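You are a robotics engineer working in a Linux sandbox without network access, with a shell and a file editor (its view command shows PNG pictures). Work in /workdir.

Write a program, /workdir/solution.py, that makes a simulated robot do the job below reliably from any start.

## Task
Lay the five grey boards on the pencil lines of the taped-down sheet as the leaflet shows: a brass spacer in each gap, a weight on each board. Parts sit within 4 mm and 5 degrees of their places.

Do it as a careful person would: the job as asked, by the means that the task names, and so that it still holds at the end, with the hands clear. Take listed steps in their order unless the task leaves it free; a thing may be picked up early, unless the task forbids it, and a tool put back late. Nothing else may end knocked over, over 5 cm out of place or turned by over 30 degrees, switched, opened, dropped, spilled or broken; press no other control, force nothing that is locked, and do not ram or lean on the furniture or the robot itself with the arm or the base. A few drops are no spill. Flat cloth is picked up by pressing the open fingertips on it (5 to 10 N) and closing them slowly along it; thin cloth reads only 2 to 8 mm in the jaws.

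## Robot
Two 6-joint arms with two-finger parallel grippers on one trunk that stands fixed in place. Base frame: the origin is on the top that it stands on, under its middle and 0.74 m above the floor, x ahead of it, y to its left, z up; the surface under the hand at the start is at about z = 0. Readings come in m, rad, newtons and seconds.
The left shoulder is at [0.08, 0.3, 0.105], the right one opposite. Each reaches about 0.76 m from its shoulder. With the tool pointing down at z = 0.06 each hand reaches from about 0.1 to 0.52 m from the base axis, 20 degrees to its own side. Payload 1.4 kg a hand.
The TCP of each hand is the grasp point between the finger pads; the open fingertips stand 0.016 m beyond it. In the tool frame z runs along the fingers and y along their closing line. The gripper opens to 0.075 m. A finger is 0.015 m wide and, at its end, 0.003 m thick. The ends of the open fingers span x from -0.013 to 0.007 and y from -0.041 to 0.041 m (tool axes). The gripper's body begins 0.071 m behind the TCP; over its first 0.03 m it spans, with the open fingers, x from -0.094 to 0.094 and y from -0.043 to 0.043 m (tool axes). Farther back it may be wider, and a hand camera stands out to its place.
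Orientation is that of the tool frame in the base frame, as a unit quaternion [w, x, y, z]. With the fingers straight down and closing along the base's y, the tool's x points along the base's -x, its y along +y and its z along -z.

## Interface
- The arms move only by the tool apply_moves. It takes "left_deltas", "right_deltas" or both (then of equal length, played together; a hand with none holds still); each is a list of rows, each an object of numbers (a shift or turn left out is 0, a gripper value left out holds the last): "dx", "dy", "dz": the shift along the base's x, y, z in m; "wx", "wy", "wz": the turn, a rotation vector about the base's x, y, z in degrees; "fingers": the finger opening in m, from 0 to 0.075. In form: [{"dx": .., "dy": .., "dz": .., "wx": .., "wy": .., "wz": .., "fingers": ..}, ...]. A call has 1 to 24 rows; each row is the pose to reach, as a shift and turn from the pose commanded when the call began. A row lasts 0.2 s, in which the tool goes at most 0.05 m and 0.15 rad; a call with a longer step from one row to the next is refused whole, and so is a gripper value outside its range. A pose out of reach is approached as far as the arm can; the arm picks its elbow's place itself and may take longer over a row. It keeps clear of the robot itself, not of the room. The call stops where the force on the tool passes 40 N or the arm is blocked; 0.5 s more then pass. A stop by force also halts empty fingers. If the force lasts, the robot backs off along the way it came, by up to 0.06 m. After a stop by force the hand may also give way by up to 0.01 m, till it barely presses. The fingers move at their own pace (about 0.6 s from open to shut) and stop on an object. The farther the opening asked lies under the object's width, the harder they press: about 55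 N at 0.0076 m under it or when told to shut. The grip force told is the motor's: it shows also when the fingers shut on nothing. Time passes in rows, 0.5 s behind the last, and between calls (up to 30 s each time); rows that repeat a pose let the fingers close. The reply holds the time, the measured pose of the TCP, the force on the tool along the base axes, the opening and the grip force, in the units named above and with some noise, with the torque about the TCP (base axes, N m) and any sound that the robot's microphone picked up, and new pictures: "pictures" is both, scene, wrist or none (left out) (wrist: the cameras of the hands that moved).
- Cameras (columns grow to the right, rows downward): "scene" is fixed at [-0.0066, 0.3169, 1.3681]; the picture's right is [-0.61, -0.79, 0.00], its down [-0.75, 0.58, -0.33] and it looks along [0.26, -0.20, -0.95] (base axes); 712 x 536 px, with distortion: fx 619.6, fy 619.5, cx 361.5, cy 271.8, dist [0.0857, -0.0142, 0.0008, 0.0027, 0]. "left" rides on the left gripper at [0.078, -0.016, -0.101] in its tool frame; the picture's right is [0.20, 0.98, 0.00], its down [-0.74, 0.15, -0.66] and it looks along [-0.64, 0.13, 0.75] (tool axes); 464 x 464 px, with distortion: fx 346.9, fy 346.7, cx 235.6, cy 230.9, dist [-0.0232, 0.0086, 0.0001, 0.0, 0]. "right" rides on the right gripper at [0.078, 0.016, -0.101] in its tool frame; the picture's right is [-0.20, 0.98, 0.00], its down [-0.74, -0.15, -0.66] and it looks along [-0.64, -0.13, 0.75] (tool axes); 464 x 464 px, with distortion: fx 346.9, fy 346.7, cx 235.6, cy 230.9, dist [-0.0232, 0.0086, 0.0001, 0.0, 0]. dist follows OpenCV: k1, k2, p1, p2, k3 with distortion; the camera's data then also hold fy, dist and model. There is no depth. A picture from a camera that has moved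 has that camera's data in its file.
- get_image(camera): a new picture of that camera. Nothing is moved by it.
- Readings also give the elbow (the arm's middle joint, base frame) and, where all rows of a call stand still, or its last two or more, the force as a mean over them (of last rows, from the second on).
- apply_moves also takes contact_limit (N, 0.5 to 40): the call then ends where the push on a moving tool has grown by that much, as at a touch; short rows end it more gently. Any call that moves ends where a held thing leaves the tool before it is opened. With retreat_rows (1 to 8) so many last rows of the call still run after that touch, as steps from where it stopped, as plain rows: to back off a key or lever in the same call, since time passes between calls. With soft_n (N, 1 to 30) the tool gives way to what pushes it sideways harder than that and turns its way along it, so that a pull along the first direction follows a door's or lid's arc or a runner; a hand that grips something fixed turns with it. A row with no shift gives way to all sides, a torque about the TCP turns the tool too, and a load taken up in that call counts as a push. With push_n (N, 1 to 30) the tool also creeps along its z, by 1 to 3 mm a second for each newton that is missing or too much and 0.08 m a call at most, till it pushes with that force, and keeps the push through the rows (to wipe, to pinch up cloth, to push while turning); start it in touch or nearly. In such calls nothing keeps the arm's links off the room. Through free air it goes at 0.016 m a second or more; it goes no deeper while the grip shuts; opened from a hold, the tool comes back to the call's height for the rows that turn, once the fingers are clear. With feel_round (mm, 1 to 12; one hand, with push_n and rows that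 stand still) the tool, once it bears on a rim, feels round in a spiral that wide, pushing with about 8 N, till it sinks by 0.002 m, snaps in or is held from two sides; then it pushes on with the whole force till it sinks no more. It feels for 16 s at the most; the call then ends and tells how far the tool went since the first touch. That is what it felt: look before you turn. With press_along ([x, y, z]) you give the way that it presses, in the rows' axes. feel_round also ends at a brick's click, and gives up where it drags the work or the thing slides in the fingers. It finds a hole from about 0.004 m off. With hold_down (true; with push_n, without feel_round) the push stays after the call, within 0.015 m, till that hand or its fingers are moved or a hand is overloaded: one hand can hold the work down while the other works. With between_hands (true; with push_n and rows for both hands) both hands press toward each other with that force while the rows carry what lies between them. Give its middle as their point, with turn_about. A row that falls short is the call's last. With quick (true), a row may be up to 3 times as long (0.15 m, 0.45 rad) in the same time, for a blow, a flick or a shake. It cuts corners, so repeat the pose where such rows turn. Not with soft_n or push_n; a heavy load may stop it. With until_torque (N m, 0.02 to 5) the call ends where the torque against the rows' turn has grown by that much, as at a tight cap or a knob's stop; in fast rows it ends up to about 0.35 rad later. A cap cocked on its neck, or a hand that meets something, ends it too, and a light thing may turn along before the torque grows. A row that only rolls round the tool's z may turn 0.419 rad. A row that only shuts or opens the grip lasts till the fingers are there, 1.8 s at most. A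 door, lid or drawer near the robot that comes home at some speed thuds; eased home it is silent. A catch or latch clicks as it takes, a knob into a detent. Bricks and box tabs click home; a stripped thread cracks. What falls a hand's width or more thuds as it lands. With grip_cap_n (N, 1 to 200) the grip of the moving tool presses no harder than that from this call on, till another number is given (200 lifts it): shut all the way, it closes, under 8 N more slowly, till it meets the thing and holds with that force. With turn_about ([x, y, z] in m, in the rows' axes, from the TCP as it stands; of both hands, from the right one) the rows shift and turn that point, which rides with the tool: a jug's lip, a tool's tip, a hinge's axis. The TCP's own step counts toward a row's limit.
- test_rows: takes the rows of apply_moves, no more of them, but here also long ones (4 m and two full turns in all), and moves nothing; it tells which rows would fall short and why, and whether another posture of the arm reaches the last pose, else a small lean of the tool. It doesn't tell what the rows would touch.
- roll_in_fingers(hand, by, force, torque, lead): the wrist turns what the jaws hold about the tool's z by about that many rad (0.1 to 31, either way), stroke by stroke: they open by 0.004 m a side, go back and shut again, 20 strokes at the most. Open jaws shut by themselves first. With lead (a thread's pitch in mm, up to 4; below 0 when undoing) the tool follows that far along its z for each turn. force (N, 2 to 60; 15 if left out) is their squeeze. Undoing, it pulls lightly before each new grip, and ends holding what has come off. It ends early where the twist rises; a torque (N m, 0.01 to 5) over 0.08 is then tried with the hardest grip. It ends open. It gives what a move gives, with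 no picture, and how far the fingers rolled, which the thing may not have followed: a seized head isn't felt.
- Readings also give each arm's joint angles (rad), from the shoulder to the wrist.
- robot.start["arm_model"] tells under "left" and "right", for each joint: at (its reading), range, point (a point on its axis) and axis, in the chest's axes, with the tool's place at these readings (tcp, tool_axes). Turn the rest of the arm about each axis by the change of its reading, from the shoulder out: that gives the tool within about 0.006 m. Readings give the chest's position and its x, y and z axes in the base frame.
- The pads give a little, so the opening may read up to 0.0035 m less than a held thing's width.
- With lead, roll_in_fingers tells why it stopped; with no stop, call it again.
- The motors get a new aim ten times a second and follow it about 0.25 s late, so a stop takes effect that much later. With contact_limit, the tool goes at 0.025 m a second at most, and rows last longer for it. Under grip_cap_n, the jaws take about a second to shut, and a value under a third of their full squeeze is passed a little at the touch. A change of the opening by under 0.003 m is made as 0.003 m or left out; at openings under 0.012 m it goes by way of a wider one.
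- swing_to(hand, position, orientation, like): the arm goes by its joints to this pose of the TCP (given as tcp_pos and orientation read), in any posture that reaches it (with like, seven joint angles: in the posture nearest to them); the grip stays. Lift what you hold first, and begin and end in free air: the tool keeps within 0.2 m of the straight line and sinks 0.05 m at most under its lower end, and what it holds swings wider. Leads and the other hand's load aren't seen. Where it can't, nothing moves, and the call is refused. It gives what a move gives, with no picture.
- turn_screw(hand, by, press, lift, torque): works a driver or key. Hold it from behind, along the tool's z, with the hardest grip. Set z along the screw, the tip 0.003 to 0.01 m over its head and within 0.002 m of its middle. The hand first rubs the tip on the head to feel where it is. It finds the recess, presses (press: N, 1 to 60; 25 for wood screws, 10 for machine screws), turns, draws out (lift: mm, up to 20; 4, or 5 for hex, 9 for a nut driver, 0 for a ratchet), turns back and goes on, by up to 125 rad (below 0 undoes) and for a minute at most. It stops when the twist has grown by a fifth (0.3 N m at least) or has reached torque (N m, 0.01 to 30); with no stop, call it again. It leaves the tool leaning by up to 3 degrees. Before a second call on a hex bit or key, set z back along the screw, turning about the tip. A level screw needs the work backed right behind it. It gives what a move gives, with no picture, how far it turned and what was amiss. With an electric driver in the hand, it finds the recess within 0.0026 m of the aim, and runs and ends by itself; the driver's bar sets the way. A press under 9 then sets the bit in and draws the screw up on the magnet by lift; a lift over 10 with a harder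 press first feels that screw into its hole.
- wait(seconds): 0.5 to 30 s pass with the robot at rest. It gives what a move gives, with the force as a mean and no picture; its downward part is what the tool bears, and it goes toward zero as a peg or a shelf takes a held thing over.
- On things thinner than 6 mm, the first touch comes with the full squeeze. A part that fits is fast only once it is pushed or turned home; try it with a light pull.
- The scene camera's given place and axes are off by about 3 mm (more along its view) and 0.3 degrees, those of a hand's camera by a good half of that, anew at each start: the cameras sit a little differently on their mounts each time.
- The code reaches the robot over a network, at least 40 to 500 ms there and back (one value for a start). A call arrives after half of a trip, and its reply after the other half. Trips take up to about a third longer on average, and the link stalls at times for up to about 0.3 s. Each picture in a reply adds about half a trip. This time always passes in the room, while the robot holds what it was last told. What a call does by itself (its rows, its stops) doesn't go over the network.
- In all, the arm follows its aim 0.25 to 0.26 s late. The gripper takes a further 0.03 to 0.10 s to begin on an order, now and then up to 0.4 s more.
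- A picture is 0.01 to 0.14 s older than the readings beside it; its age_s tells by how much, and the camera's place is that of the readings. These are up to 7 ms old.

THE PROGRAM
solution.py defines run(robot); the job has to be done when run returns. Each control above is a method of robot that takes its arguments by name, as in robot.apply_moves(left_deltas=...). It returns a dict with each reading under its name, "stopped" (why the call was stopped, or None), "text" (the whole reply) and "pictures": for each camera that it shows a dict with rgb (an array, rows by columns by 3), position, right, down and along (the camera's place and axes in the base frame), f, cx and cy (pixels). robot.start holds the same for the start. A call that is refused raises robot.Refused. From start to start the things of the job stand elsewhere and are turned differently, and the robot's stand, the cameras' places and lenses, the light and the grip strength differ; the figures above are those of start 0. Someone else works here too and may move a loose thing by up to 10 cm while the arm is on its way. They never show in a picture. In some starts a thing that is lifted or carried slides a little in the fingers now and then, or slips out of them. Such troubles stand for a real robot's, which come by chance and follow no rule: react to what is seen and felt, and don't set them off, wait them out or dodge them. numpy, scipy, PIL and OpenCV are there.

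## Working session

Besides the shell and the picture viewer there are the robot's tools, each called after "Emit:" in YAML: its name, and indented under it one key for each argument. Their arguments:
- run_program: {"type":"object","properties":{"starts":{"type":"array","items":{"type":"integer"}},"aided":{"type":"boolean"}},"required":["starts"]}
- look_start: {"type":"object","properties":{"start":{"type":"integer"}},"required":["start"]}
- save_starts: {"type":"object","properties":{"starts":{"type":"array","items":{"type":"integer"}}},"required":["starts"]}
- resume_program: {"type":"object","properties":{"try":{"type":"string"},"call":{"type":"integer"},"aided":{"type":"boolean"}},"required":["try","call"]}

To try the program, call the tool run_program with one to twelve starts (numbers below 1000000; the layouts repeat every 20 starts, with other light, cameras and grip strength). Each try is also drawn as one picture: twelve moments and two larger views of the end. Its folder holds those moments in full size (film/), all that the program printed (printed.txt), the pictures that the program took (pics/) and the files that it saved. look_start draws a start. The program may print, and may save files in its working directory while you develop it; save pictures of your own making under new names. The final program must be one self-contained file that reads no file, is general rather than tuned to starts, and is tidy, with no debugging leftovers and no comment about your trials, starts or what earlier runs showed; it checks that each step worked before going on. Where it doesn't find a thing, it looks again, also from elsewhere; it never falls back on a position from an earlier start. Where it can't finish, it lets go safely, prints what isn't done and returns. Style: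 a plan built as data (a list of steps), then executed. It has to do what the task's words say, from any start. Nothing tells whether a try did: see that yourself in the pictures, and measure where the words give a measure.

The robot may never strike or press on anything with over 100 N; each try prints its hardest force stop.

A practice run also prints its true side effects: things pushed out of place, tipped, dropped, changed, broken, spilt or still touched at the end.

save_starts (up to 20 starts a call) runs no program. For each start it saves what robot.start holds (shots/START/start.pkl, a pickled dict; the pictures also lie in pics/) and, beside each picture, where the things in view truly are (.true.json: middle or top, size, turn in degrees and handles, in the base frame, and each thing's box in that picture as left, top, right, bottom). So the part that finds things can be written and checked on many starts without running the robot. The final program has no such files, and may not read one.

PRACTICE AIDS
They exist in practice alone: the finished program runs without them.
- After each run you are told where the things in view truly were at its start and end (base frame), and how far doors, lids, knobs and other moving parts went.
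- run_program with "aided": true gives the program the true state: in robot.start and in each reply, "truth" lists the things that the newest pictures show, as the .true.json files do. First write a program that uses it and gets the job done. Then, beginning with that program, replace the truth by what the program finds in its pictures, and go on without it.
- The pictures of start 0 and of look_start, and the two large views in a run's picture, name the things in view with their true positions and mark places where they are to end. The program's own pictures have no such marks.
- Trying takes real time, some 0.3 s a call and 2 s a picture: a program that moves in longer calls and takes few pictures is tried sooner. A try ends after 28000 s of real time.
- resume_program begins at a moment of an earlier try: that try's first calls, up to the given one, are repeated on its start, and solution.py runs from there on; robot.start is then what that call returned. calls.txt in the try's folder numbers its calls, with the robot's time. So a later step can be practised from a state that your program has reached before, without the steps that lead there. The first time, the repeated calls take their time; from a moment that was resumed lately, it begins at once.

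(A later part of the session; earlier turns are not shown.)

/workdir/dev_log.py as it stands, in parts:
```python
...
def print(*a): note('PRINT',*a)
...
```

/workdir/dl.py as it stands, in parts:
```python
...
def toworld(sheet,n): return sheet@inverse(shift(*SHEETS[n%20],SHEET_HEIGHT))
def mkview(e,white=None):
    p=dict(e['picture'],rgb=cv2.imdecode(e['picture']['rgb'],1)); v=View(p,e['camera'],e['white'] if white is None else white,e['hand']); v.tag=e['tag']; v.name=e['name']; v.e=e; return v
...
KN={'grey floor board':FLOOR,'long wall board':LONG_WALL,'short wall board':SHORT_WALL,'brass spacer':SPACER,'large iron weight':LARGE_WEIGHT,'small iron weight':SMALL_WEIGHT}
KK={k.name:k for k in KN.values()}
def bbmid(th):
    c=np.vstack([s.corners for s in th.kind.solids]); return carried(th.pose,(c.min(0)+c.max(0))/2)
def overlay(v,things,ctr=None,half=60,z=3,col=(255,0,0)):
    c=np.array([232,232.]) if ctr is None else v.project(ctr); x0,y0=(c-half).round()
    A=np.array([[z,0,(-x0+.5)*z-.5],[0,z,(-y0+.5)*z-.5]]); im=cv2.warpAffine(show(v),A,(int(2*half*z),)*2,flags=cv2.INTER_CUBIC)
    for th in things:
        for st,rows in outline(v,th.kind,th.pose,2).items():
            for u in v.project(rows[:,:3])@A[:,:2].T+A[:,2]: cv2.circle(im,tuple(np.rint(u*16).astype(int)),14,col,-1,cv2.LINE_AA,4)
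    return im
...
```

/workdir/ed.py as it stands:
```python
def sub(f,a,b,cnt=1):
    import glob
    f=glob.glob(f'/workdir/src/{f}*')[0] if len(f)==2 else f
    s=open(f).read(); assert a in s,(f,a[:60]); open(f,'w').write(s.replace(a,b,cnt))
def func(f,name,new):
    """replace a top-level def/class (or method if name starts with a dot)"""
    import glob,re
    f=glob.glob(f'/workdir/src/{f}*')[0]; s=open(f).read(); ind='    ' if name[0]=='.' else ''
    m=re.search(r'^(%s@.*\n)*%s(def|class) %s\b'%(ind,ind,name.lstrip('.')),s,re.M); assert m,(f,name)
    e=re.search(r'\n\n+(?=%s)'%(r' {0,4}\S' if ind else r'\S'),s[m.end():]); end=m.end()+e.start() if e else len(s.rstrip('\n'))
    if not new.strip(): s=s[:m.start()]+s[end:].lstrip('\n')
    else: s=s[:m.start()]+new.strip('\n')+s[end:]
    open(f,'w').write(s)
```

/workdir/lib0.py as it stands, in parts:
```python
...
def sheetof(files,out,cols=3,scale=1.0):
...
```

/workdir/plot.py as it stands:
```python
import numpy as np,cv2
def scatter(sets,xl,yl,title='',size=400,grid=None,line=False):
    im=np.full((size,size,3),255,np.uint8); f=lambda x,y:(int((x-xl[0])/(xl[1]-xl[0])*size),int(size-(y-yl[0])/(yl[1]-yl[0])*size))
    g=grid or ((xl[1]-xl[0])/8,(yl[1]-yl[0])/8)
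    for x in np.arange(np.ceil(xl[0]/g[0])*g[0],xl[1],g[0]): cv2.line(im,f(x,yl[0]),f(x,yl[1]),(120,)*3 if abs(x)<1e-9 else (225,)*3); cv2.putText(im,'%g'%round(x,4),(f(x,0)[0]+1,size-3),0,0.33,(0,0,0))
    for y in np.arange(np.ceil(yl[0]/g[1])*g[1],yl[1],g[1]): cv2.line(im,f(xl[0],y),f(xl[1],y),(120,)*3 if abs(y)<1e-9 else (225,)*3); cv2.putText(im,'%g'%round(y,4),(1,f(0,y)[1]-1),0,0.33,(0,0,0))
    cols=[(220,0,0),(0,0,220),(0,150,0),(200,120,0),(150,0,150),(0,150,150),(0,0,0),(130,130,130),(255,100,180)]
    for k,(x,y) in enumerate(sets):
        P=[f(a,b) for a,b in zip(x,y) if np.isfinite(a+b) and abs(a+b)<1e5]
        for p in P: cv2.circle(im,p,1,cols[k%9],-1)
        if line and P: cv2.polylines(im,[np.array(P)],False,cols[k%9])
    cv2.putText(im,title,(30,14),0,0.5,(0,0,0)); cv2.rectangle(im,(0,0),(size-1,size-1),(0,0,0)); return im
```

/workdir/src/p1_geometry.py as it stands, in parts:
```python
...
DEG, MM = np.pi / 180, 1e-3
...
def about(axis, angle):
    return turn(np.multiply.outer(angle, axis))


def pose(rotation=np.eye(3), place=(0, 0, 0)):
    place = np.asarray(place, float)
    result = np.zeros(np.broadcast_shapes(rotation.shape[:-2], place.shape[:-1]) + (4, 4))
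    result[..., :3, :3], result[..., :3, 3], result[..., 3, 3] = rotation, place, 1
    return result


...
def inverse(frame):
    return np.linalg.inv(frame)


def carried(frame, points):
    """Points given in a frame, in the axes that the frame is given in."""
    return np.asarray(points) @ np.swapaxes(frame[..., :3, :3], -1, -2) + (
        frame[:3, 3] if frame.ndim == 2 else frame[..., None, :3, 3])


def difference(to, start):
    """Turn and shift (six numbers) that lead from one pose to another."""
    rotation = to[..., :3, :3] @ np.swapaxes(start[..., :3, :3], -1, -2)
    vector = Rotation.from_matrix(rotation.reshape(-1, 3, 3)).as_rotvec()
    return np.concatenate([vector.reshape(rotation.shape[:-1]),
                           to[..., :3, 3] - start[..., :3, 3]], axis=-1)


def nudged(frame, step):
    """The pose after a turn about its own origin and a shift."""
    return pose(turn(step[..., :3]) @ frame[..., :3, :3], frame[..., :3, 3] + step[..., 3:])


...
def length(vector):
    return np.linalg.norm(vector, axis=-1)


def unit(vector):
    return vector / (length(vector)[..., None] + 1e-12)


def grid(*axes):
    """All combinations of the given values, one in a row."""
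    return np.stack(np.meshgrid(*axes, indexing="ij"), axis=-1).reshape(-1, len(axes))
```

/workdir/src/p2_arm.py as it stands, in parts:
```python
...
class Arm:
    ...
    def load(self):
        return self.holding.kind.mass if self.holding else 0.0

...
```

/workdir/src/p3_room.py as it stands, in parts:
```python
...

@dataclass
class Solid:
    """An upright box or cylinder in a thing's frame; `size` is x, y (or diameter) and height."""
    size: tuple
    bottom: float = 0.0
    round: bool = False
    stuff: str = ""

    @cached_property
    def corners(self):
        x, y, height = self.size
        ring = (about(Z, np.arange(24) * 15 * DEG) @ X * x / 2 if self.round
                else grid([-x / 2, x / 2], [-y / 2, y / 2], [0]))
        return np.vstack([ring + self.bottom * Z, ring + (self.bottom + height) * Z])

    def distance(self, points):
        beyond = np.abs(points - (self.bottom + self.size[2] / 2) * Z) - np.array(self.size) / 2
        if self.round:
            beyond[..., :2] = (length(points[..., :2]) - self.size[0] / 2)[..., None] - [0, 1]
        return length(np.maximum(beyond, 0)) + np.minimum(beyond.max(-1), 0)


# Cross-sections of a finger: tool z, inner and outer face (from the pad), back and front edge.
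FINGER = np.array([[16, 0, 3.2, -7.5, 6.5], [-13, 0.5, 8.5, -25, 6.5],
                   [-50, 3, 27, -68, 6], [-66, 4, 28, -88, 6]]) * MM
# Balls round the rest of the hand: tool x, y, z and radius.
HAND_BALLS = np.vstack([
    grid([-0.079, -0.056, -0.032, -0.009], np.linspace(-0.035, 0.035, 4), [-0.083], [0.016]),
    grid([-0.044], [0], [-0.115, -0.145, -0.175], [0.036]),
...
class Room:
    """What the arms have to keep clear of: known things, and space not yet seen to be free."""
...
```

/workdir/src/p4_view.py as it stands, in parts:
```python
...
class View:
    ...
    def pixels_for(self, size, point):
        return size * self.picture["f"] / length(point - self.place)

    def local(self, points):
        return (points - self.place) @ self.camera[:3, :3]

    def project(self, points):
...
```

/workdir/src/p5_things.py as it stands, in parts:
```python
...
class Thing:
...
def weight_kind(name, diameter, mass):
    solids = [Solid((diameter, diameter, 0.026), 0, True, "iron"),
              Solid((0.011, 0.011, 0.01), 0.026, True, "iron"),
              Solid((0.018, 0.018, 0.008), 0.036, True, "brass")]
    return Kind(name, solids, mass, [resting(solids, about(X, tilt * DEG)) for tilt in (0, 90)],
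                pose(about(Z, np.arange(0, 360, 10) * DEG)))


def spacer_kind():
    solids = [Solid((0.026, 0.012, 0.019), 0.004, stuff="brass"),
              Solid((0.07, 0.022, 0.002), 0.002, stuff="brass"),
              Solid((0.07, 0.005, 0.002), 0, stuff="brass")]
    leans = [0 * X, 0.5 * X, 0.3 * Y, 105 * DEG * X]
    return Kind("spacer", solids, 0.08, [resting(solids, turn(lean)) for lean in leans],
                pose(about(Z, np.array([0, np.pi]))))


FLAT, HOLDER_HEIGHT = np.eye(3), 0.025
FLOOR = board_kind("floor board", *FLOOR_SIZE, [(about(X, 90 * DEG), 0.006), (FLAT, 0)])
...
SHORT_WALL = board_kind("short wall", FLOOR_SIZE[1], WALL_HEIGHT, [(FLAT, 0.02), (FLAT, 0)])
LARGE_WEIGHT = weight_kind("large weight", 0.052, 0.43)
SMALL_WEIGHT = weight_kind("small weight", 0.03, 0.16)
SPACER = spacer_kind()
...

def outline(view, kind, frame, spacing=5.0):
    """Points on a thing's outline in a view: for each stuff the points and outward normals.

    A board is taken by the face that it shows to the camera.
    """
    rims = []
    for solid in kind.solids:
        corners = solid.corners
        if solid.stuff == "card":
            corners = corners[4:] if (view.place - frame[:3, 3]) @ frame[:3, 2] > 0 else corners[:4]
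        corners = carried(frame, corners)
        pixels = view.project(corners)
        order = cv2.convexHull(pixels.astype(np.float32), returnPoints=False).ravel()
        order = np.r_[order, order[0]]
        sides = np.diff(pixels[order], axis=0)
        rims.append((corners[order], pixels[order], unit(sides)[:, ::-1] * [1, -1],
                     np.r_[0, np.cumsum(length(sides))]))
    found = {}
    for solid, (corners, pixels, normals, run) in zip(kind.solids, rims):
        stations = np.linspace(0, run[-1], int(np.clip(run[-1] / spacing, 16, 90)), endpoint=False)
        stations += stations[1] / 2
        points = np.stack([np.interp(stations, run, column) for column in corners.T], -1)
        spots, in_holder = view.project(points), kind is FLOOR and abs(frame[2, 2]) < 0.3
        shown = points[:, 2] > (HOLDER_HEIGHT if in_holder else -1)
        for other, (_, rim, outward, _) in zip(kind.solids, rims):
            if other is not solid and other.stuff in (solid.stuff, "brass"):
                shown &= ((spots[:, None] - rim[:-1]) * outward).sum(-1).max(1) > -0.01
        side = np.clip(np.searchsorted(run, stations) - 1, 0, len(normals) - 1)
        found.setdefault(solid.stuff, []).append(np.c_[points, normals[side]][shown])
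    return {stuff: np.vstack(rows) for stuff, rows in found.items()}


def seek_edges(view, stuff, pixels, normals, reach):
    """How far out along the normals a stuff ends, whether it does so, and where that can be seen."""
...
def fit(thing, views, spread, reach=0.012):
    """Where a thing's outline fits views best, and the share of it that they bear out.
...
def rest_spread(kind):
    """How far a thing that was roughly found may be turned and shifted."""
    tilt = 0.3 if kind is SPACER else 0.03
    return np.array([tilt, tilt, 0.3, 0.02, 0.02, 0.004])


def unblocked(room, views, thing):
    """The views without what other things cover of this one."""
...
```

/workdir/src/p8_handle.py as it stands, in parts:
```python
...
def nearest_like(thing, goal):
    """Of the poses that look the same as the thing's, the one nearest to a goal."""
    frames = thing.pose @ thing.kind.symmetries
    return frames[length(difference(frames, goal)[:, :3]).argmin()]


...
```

```bash
cd /workdir && cat >> dl.py <<'E'
_D={}
def data(run):
    if run not in _D: _D[run]=pickle.load(open(f'/workdir/runs/{run}/data.pkl','rb'))
    return _D[run]
def rview(run,i):
    d=data(run); e=d['views'][i]; v=mkview(e); v.index=i; v.run=run
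    if 'drift' in e: v.camera=inverse(e['drift'])@v.camera
    v.W=toworld(d['sheet'],int(run.split('start')[1])); return v
def truething(v,kind,near):
    c=[t for t in v.e['truth'] if KN.get(t['name']) is kind]
    if not c: return None
    t=min(c,key=lambda t:length(carried(v.W,t['centre'])-near)); at=carried(v.W,t['centre'])
    if length(at-near)>0.03: return None
    R=v.W[:3,:3]@about(Z,(t['yaw']+90)*DEG)
    if kind is FLOOR and t['tilt']>60: R=R@about(X,90*DEG)
    th=Thing(kind,pose(R)); th.pose[:3,3]+=at-bbmid(th); th.t=t; return th
E
cat > t19.py <<'E'
from dl import *
ims=[]
for run,i,k in (('013_start3',72,LARGE_WEIGHT),('013_start3',76,LARGE_WEIGHT),('013_start3',186,SMALL_WEIGHT),('013_start3',200,SMALL_WEIGHT),('013_start3',141,SPACER),('013_start3',147,SPACER),('013_start3',143,SPACER),('013_start3',180,SPACER)):
    v=rview(run,i); f=[f for f in data(run)['fits'] if i in f[2]][0]; near=bbmid(Thing(k,f[4])); th=truething(v,k,near); print(i,th.t,'%.3f'%length(v.place-near))
    half=round(v.pixels_for(0.042 if k is not SMALL_WEIGHT else 0.03,near)); ims.append(cv2.resize(overlay(v,[th],near,half,3),(400,400),interpolation=cv2.INTER_AREA))
sheetof(ims,'v/a.png',4)
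E
python3 t19.py
```

```text
72 {'name': 'large iron weight', 'centre': [0.37, 0.155, 0.036], 'size': [0.052, 0.052, 0.044], 'yaw': -80.0, 'tilt': 0, 'foot_top_z': [0.014, 0.058]} 0.160
76 {'name': 'large iron weight', 'centre': [0.374, 0.161, 0.048], 'size': [0.052, 0.052, 0.044], 'yaw': -80.0, 'tilt': 1, 'foot_top_z': [0.025, 0.071]} 0.146
186 {'name': 'small iron weight', 'centre': [0.47, 0.16, 0.036], 'size': [0.03, 0.03, 0.044], 'yaw': -117.0, 'tilt': 0, 'foot_top_z': [0.014, 0.058]} 0.172
200 {'name': 'small iron weight', 'centre': [0.399, -0.266, 0.022], 'size': [0.03, 0.03, 0.044], 'yaw': -40.0, 'tilt': 0, 'foot_top_z': [0.0, 0.044]} 0.167
141 {'name': 'brass spacer', 'centre': [0.444, 0.157, 0.024], 'size': [0.022, 0.07, 0.023], 'yaw': 180.0, 'tilt': 1, 'foot_top_z': [0.012, 0.035]} 0.161
147 {'name': 'brass spacer', 'centre': [0.373, 0.218, 0.024], 'size': [0.022, 0.07, 0.023], 'yaw': 90.0, 'tilt': 1, 'foot_top_z': [0.012, 0.035]} 0.160
143 {'name': 'brass spacer', 'centre': [0.266, -0.148, 0.019], 'size': [0.022, 0.07, 0.023], 'yaw': 103.0, 'tilt': 13, 'foot_top_z': [0.0, 0.039]} 0.164
180 {'name': 'brass spacer', 'centre': [0.306, 0.16, 0.024], 'size': [0.022, 0.07, 0.023], 'yaw': 180.0, 'tilt': 1, 'foot_top_z': [0.012, 0.035]} 0.164
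```

View /workdir/v/a.png

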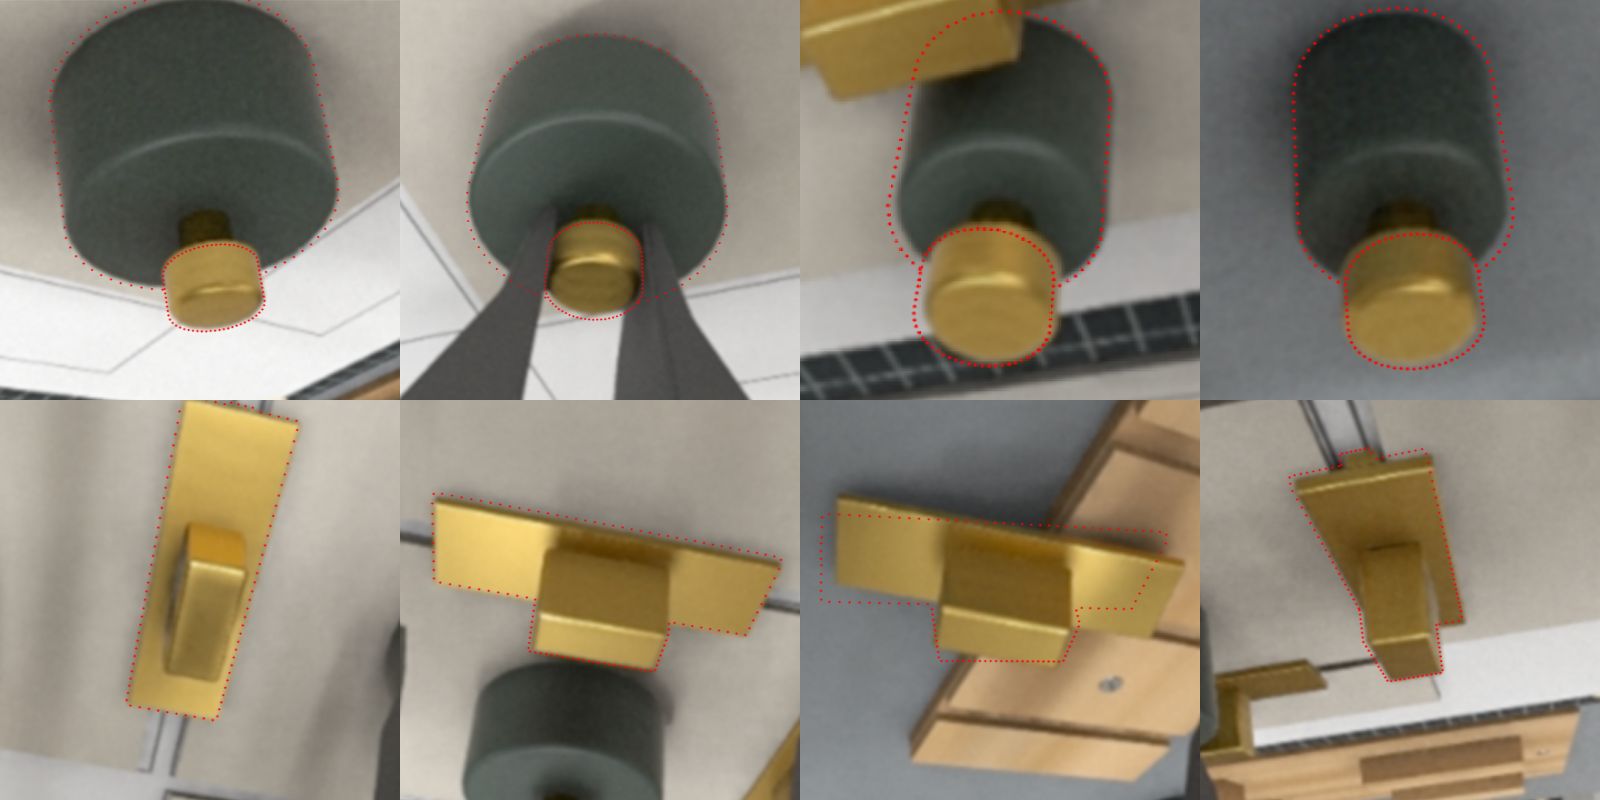

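```bash
cd /workdir && cat > t20.py <<'E'
from dl import *
from scipy.optimize import least_squares
RR=['013_start0','013_start3','013_start10','013_start18']
def collect(kind):
    S=[]
    for run in RR:
        for tag,name,idx,p0,p1,b in data(run)['fits']:
            if name!=kind.name or tag!='locate' or b<0.55: continue
            V=[rview(run,i) for i in idx]; th=truething(V[0],kind,bbmid(Thing(kind,p1)))
            if th is None or th.t['tilt']>1: continue
            th.pose[2,3]=0.0123 if (kind is SPACER and th.pose[2,3]>0.008) else 0.0143 if th.pose[2,3]>0.008 else 0
            room=Room(data(run)['sheet'],[]); room.things=[Thing(KK[n],p) for n,p,l,h in V[0].e['things'] if length(p[:3,3]-th.pose[:3,3])>0.02 or KK[n] is not kind]
            for v in V: v.doubt=1e-5
            V=unblocked(room,V,th)
            for v in V:
                fr,b=fit(th,[v],np.array([1e-4,1e-4,.03,.002,.002,1e-5]),0.003)
                for stuff,rows in outline(v,kind,fr,4).items():
                    px=v.project(rows[:,:3]); m,f,s=seek_edges(v,stuff,px,rows[:,3:],3); ok=f&s&(abs(m)<3)
                    loc=carried(inverse(fr),rows[:,:3]); own=np.argmin([abs(so.distance(loc)) for so in kind.solids],0)
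                    S.append((v,fr,len(S) if stuff==kind.stuff else len(S)-1,own[ok],(px+m[:,None]*rows[:,3:])[ok],rows[ok,3:],th.pose))
    return S
def solve(kind,make,p0,S):
    ids=sorted({s[2] for s in S}); 
    def res(x,only=None):
        out=[]; sol=make(x[:len(p0)]*MM)
        for v,fr,i,own,px,nr,_ in S:
            k=len(p0)+3*ids.index(i); f=nudged(fr,np.r_[0,0,x[k+2]*DEG,x[k:k+2]*MM,0]); r=np.zeros(len(px))
            for j,(so,rad) in enumerate(sol):
                if (own==j).any():
                    c=Solid(tuple(np.array(so.size)-2*rad),so.bottom+rad,so.round).corners; c=carried(f,c); sup=v.project(c)@nr[own==j].T+rad*v.picture['f']/v.local(c)[:,2:]*(1+0.5*((v.local(c)[:,:2]/v.local(c)[:,2:])**2).sum(1,keepdims=True)*0.5)
                    r[own==j]=(px[own==j]*nr[own==j]).sum(1)-sup.max(0)
            out.append(r)
        return np.r_[np.concatenate(out),x[len(p0):]*0.3,(x[:len(p0)]-p0)*0.5]
    x0=np.r_[p0,np.zeros(3*len(ids))]; r0=res(x0); r=least_squares(res,x0,loss='soft_l1',f_scale=0.5,max_nfev=8)
    print(kind.name,len(ids),'start mad %.2f end %.2f'%(np.median(abs(r0)),np.median(abs(r.fun))),r.x[:len(p0)].round(2))
    e=np.array([nudged(fr,np.r_[0,0,0,r.x[len(p0)+3*ids.index(i):][:2]*MM,0])[:2,3]-tp[:2,3] for v,fr,i,own,px,nr,tp in S])*1e3; print('  xy err mean',e.mean(0),'sd',e.std(0))
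def wm(p): return [(Solid((p[0],p[0],p[1]),0,True),p[2]),(Solid((.011,.011,.01),.026,True),0.0),(Solid((p[3],p[3],p[5]-p[4]),p[4],True),p[6])]
def sm(p): return [(Solid((p[0],p[1],p[2]-.004),.004),p[3]),(Solid((p[4],p[5],p[7]-p[6]),p[6]),p[8]),(Solid((p[9],p[10],.002),0),0.0)]
k=sys.argv[1]
if k=='l': solve(LARGE_WEIGHT,wm,np.array([52,26,1,18,36,44,1.]),collect(LARGE_WEIGHT))
if k=='s': solve(SMALL_WEIGHT,wm,np.array([30,26,1,18,36,44,1.]),collect(SMALL_WEIGHT))
if k=='p': solve(SPACER,sm,np.array([26,12,23,1,70,22,2,4,.5,70,5.5]),collect(SPACER)[:36])
E
(python3 t20.py l; python3 t20.py s) & python3 t20.py p; wait
```

```text
large weight 22 start mad 0.90 end 0.24 [51.29 25.17  0.14 17.77 34.49 43.34  0.53]
  xy err mean [0.2  0.09] sd [0.69 0.58]
small weight 20 start mad 0.70 end 0.29 [29.35 25.76  0.94 17.55 34.7  43.58  0.48]
  xy err mean [0.47 0.2 ] sd [0.97 0.95]
spacer 36 start mad 0.42 end 0.22 [25.7  11.1  22.66  1.22 70.14 21.74  1.9   4.44  0.99 70.68  5.36]
  xy err mean [ 0.16 -0.1 ] sd [0.52 1.28]
```

```bash
cd /workdir && python3 - <<'E'
from ed import *
func('p3','Solid','''
@dataclass
class Solid:
    """An upright box or cylinder in a thing's frame; `size` is x, y (or diameter) and height."""
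    size: tuple
    bottom: float = 0.0
    round: bool = False
    stuff: str = ""
    bevel: float = 0.0

    @cached_property
    def corners(self):
        x, y, height = self.size
        ring = (about(Z, np.arange(24) * 15 * DEG) @ X * x / 2 if self.round
                else grid([-x / 2, x / 2], [-y / 2, y / 2], [0]))
        return np.vstack([ring + self.bottom * Z, ring + (self.bottom + height) * Z])

    @cached_property
    def kernel(self):
        """The corners of what is left when the surface is taken off as deep as the bevel."""
        return Solid(np.array(self.size) - 2 * self.bevel, self.bottom + self.bevel, self.round).corners

    def distance(self, points):
        beyond = np.abs(points - (self.bottom + self.size[2] / 2) * Z) - np.array(self.size) / 2
        if self.round:
            beyond[..., :2] = (length(points[..., :2]) - self.size[0] / 2)[..., None] - [0, 1]
        return length(np.maximum(beyond, 0)) + np.minimum(beyond.max(-1), 0)
''')
sub('p5','''    solids = [Solid((diameter, diameter, 0.026), 0, True, "iron"),
              Solid((0.011, 0.011, 0.01), 0.026, True, "iron"),
              Solid((0.018, 0.018, 0.008), 0.036, True, "brass")]''','''    solids = [Solid((diameter, diameter, 0.0256), 0, True, "iron", 0.7 * MM),
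              Solid((0.0177, 0.0177, 0.0089), 0.0346, True, "brass", 0.5 * MM),
              Solid((0.01, 0.01, 0.009), 0.0256, True)]''')
sub('p5','''    solids = [Solid((0.026, 0.012, 0.019), 0.004, stuff="brass"),
              Solid((0.07, 0.022, 0.002), 0.002, stuff="brass"),
              Solid((0.07, 0.005, 0.002), 0, stuff="brass")]''','''    solids = [Solid((0.0257, 0.0113, 0.0187), 0.004, stuff="brass", bevel=1.2 * MM),
              Solid((0.07, 0.0218, 0.0023), 0.002, stuff="brass", bevel=0.8 * MM),
              Solid((0.07, 0.0054, 0.002), 0, stuff="brass")]''')
sub('p5','"large weight", 0.052','"large weight", 0.0515'); sub('p5','"small weight", 0.03,','"small weight", 0.0294,')
func('p5','outline','''
def outline(view, kind, frame, spacing=5.0):
    """Points on a thing's outline in a view: for each stuff the points and outward normals.

    A board is taken by the face that it shows to the camera.
    """
    rims, found = [], {}
    for solid in kind.solids:
        corners = solid.kernel
        if solid.stuff == "card":
            corners = corners[4:] if (view.place - frame[:3, 3]) @ frame[:3, 2] > 0 else corners[:4]
        corners = carried(frame, corners)
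        pixels = view.project(corners)
        order = cv2.convexHull(pixels.astype(np.float32), returnPoints=False).ravel()
        order = np.r_[order, order[0]]
        sides = np.diff(pixels[order], axis=0)
        rims.append((solid, corners[order], pixels[order], unit(sides)[:, ::-1] * [1, -1],
                     np.r_[0, np.cumsum(length(sides))]))
    lowest = HOLDER_HEIGHT if kind is FLOOR and abs(frame[2, 2]) < 0.3 else -np.inf
    for solid, corners, pixels, normals, run in (rim for rim in rims if rim[0].stuff):
        stations = np.linspace(0, run[-1], int(np.clip(run[-1] / spacing, 16, 90)), endpoint=False)
        stations += stations[1] / 2
        normals = normals[np.clip(np.searchsorted(run, stations) - 1, 0, len(normals) - 1)]
        points = np.stack([np.interp(stations, run, column) for column in corners.T], -1)
        points += solid.bevel * normals @ view.camera[:3, :2].T
        spots, shown = view.project(points), points[:, 2] > lowest
        for other, _, rim, outward, _ in rims:
            if other is not solid and other.stuff != "iron":
                beyond = ((spots[:, None] - rim[:-1]) * outward).sum(-1).max(1)
                shown &= beyond > view.pixels_for(other.bevel, frame[:3, 3]) - 0.1
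        found.setdefault(solid.stuff, []).append(np.c_[points, normals][shown])
    return {stuff: np.vstack(rows) for stuff, rows in found.items()}
''')
E
cat > t21.py <<'E'
# redo all locate fits offline and compare with the truth
from dl import *
from multiprocessing import Pool
def scene(run,v,kind,p):
    room=Room.__new__(Room); room.things=[Thing(KK[n],q,l) for n,q,l,h in v.e['things']]
    me=min([t for t in room.things if t.kind is kind],key=lambda t:length(t.pose[:3,3]-p[:3,3])); me.pose=p; return room,me
def job(run):
    out=[]
    for tag,name,idx,p0,p1,b0 in data(run)['fits']:
        if tag!='locate' or (len(sys.argv)>1 and not name.startswith(sys.argv[1])): continue
        k=KK[name]; V=[rview(run,i) for i in idx]; room,me=scene(run,V[0],k,p0)
        V[0].doubt=0.25e-3 if abs(V[0].e['drift']-np.eye(4)).max()>0 else 0.7e-3; V[1].doubt=1e-4
        fr,b=fit(me,unblocked(room,V,me),rest_spread(k),0.03 if k is FLOOR and me.flat else 0.012); got=Thing(k,fr); th=truething(V[0],k,bbmid(got))
        if th is None: print(run,idx,name,'no truth',b); continue
        e=(bbmid(got)-carried(V[0].W,th.t['centre']))*1e3; tilt=np.degrees(np.arccos(min(1,abs(fr[2,2]))))-th.t['tilt']
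        yaw=0 if k.solids[0].round or th.t['tilt']>30 else difference(nearest_like(got,th.pose),th.pose)[2]/DEG
        out.append((name+('^' if th.t['tilt']>60 else '')+(' on' if abs(carried(inverse(data(run)['sheet']),fr[:3,3])[:2]).max()<0.15 else ' off'),run,idx[0],b0,b,*e,tilt,yaw))
    return out
if __name__=='__main__':
    RR=[r[5:] for r in sorted(glob.glob(__import__('os').environ.get('RR','runs/013_*')))]
    R=sum(Pool(2).map(job,RR),[])
    for k in sorted({r[0] for r in R}):
        A=np.array([r[3:] for r in R if r[0]==k]); print('%-20s n%d old %.2f new %.2f min %.2f  mean'%(k,len(A),np.median(A[:,0]),np.median(A[:,1]),A[:,1].min()),A[:,2:].mean(0),'sd',A[:,2:].std(0))
    for r in R:
        if r[4]<0.6 or length(np.array(r[5:8]))>4.5: print(r[:3],np.array(r[3:]))
E
python3 t21.py
```

```text
013_start10 [171, 172] long wall no truth 0.30286628518261666
013_start10 [254, 255] long wall no truth 0.27568858252866735
013_start10 [303, 304] long wall no truth 0.11605304254980313
013_start18 [54, 55] floor board no truth 0.885787726037575
013_start18 [56, 57] floor board no truth 0.9083853704653785
013_start18 [66, 67] floor board no truth 0.9198283850171507
013_start18 [68, 69] large weight no truth 0.8903048807637307
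013_start0 [48, 49] floor board no truth 0.03191394039995194
floor board on       n17 old 0.87 new 0.87 min 0.78  mean [ 0.2   0.2   0.23  0.21 -0.11] sd [0.38 0.38 0.28 0.14 0.25]
floor board^ off     n6 old 0.51 new 0.66 min 0.50  mean [-0.08 -0.48  0.36 -0.11  0.  ] sd [0.28 0.79 0.32 0.09 0.  ]
floor board^ on      n4 old 0.93 new 0.93 min 0.87  mean [  -0.27    0.11    0.26 -179.68    0.  ] sd [0.2  0.58 0.32 0.14 0.  ]
large weight off     n5 old 0.75 new 0.87 min 0.49  mean [-0.01  0.34 -0.82  0.33  0.  ] sd [0.64 0.53 0.49 0.16 0.  ]
large weight on      n8 old 0.75 new 0.80 min 0.77  mean [ 0.56  0.31 -0.38  0.24  0.  ] sd [0.44 0.24 0.34 0.08 0.  ]
long wall off        n7 old 0.93 new 0.93 min 0.88  mean [-0.23  0.03  0.33  0.15 -0.1 ] sd [0.42 0.77 0.42 0.06 0.29]
long wall on         n17 old 0.84 new 0.83 min 0.70  mean [ 0.66  0.37 -0.04  0.47 -0.18] sd [0.85 0.31 0.62 0.26 0.27]
short wall off       n6 old 0.95 new 0.95 min 0.93  mean [ 0.2   0.07  0.77  0.21 -0.01] sd [0.35 0.81 0.18 0.19 0.34]
short wall on        n6 old 0.84 new 0.84 min 0.79  mean [-0.01  0.46  0.75  0.59  0.  ] sd [0.45 0.35 0.48 0.17 0.21]
small weight off     n4 old 0.80 new 0.84 min 0.83  mean [ 0.03 -0.09 -0.08  0.58  0.  ] sd [0.58 0.4  0.51 0.34 0.  ]
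small weight on      n6 old 0.62 new 0.72 min 0.56  mean [ 0.65  0.41 -0.57  0.61  0.  ] sd [0.74 0.81 0.56 0.39 0.  ]
spacer off           n8 old 0.73 new 0.85 min 0.76  mean [ 0.4   0.35 -0.59  0.7   0.22] sd [1.54 0.84 2.51 0.95 0.56]
spacer on            n28 old 0.77 new 0.84 min 0.62  mean [0.06 0.44 0.1  0.74 0.03] sd [0.56 1.12 1.14 0.86 0.47]
('spacer off', '013_start0', 100) [ 0.75  0.77  2.65 -0.05 -4.   -0.54  0.4 ]
('floor board^ off', '013_start10', 45) [ 0.48  0.5  -0.16 -0.66  0.67 -0.05  0.  ]
('floor board^ off', '013_start10', 51) [ 0.52  0.52  0.31 -1.2   0.75 -0.05  0.  ]
('large weight off', '013_start10', 63) [ 0.4   0.51  0.53  0.12 -0.39  0.15  0.  ]
('large weight off', '013_start10', 69) [ 0.47  0.49  0.18 -0.26 -1.03  0.24  0.  ]
('spacer off', '013_start3', 148) [ 0.75  0.76  3.32  1.17 -4.89 -0.69 -0.6 ]
('small weight on', '013_start3', 193) [ 0.62  0.58  1.54  0.41 -1.59  0.98  0.  ]
('small weight on', '013_start3', 197) [ 0.58  0.56  1.11 -0.35 -0.8   1.3   0.  ]
```

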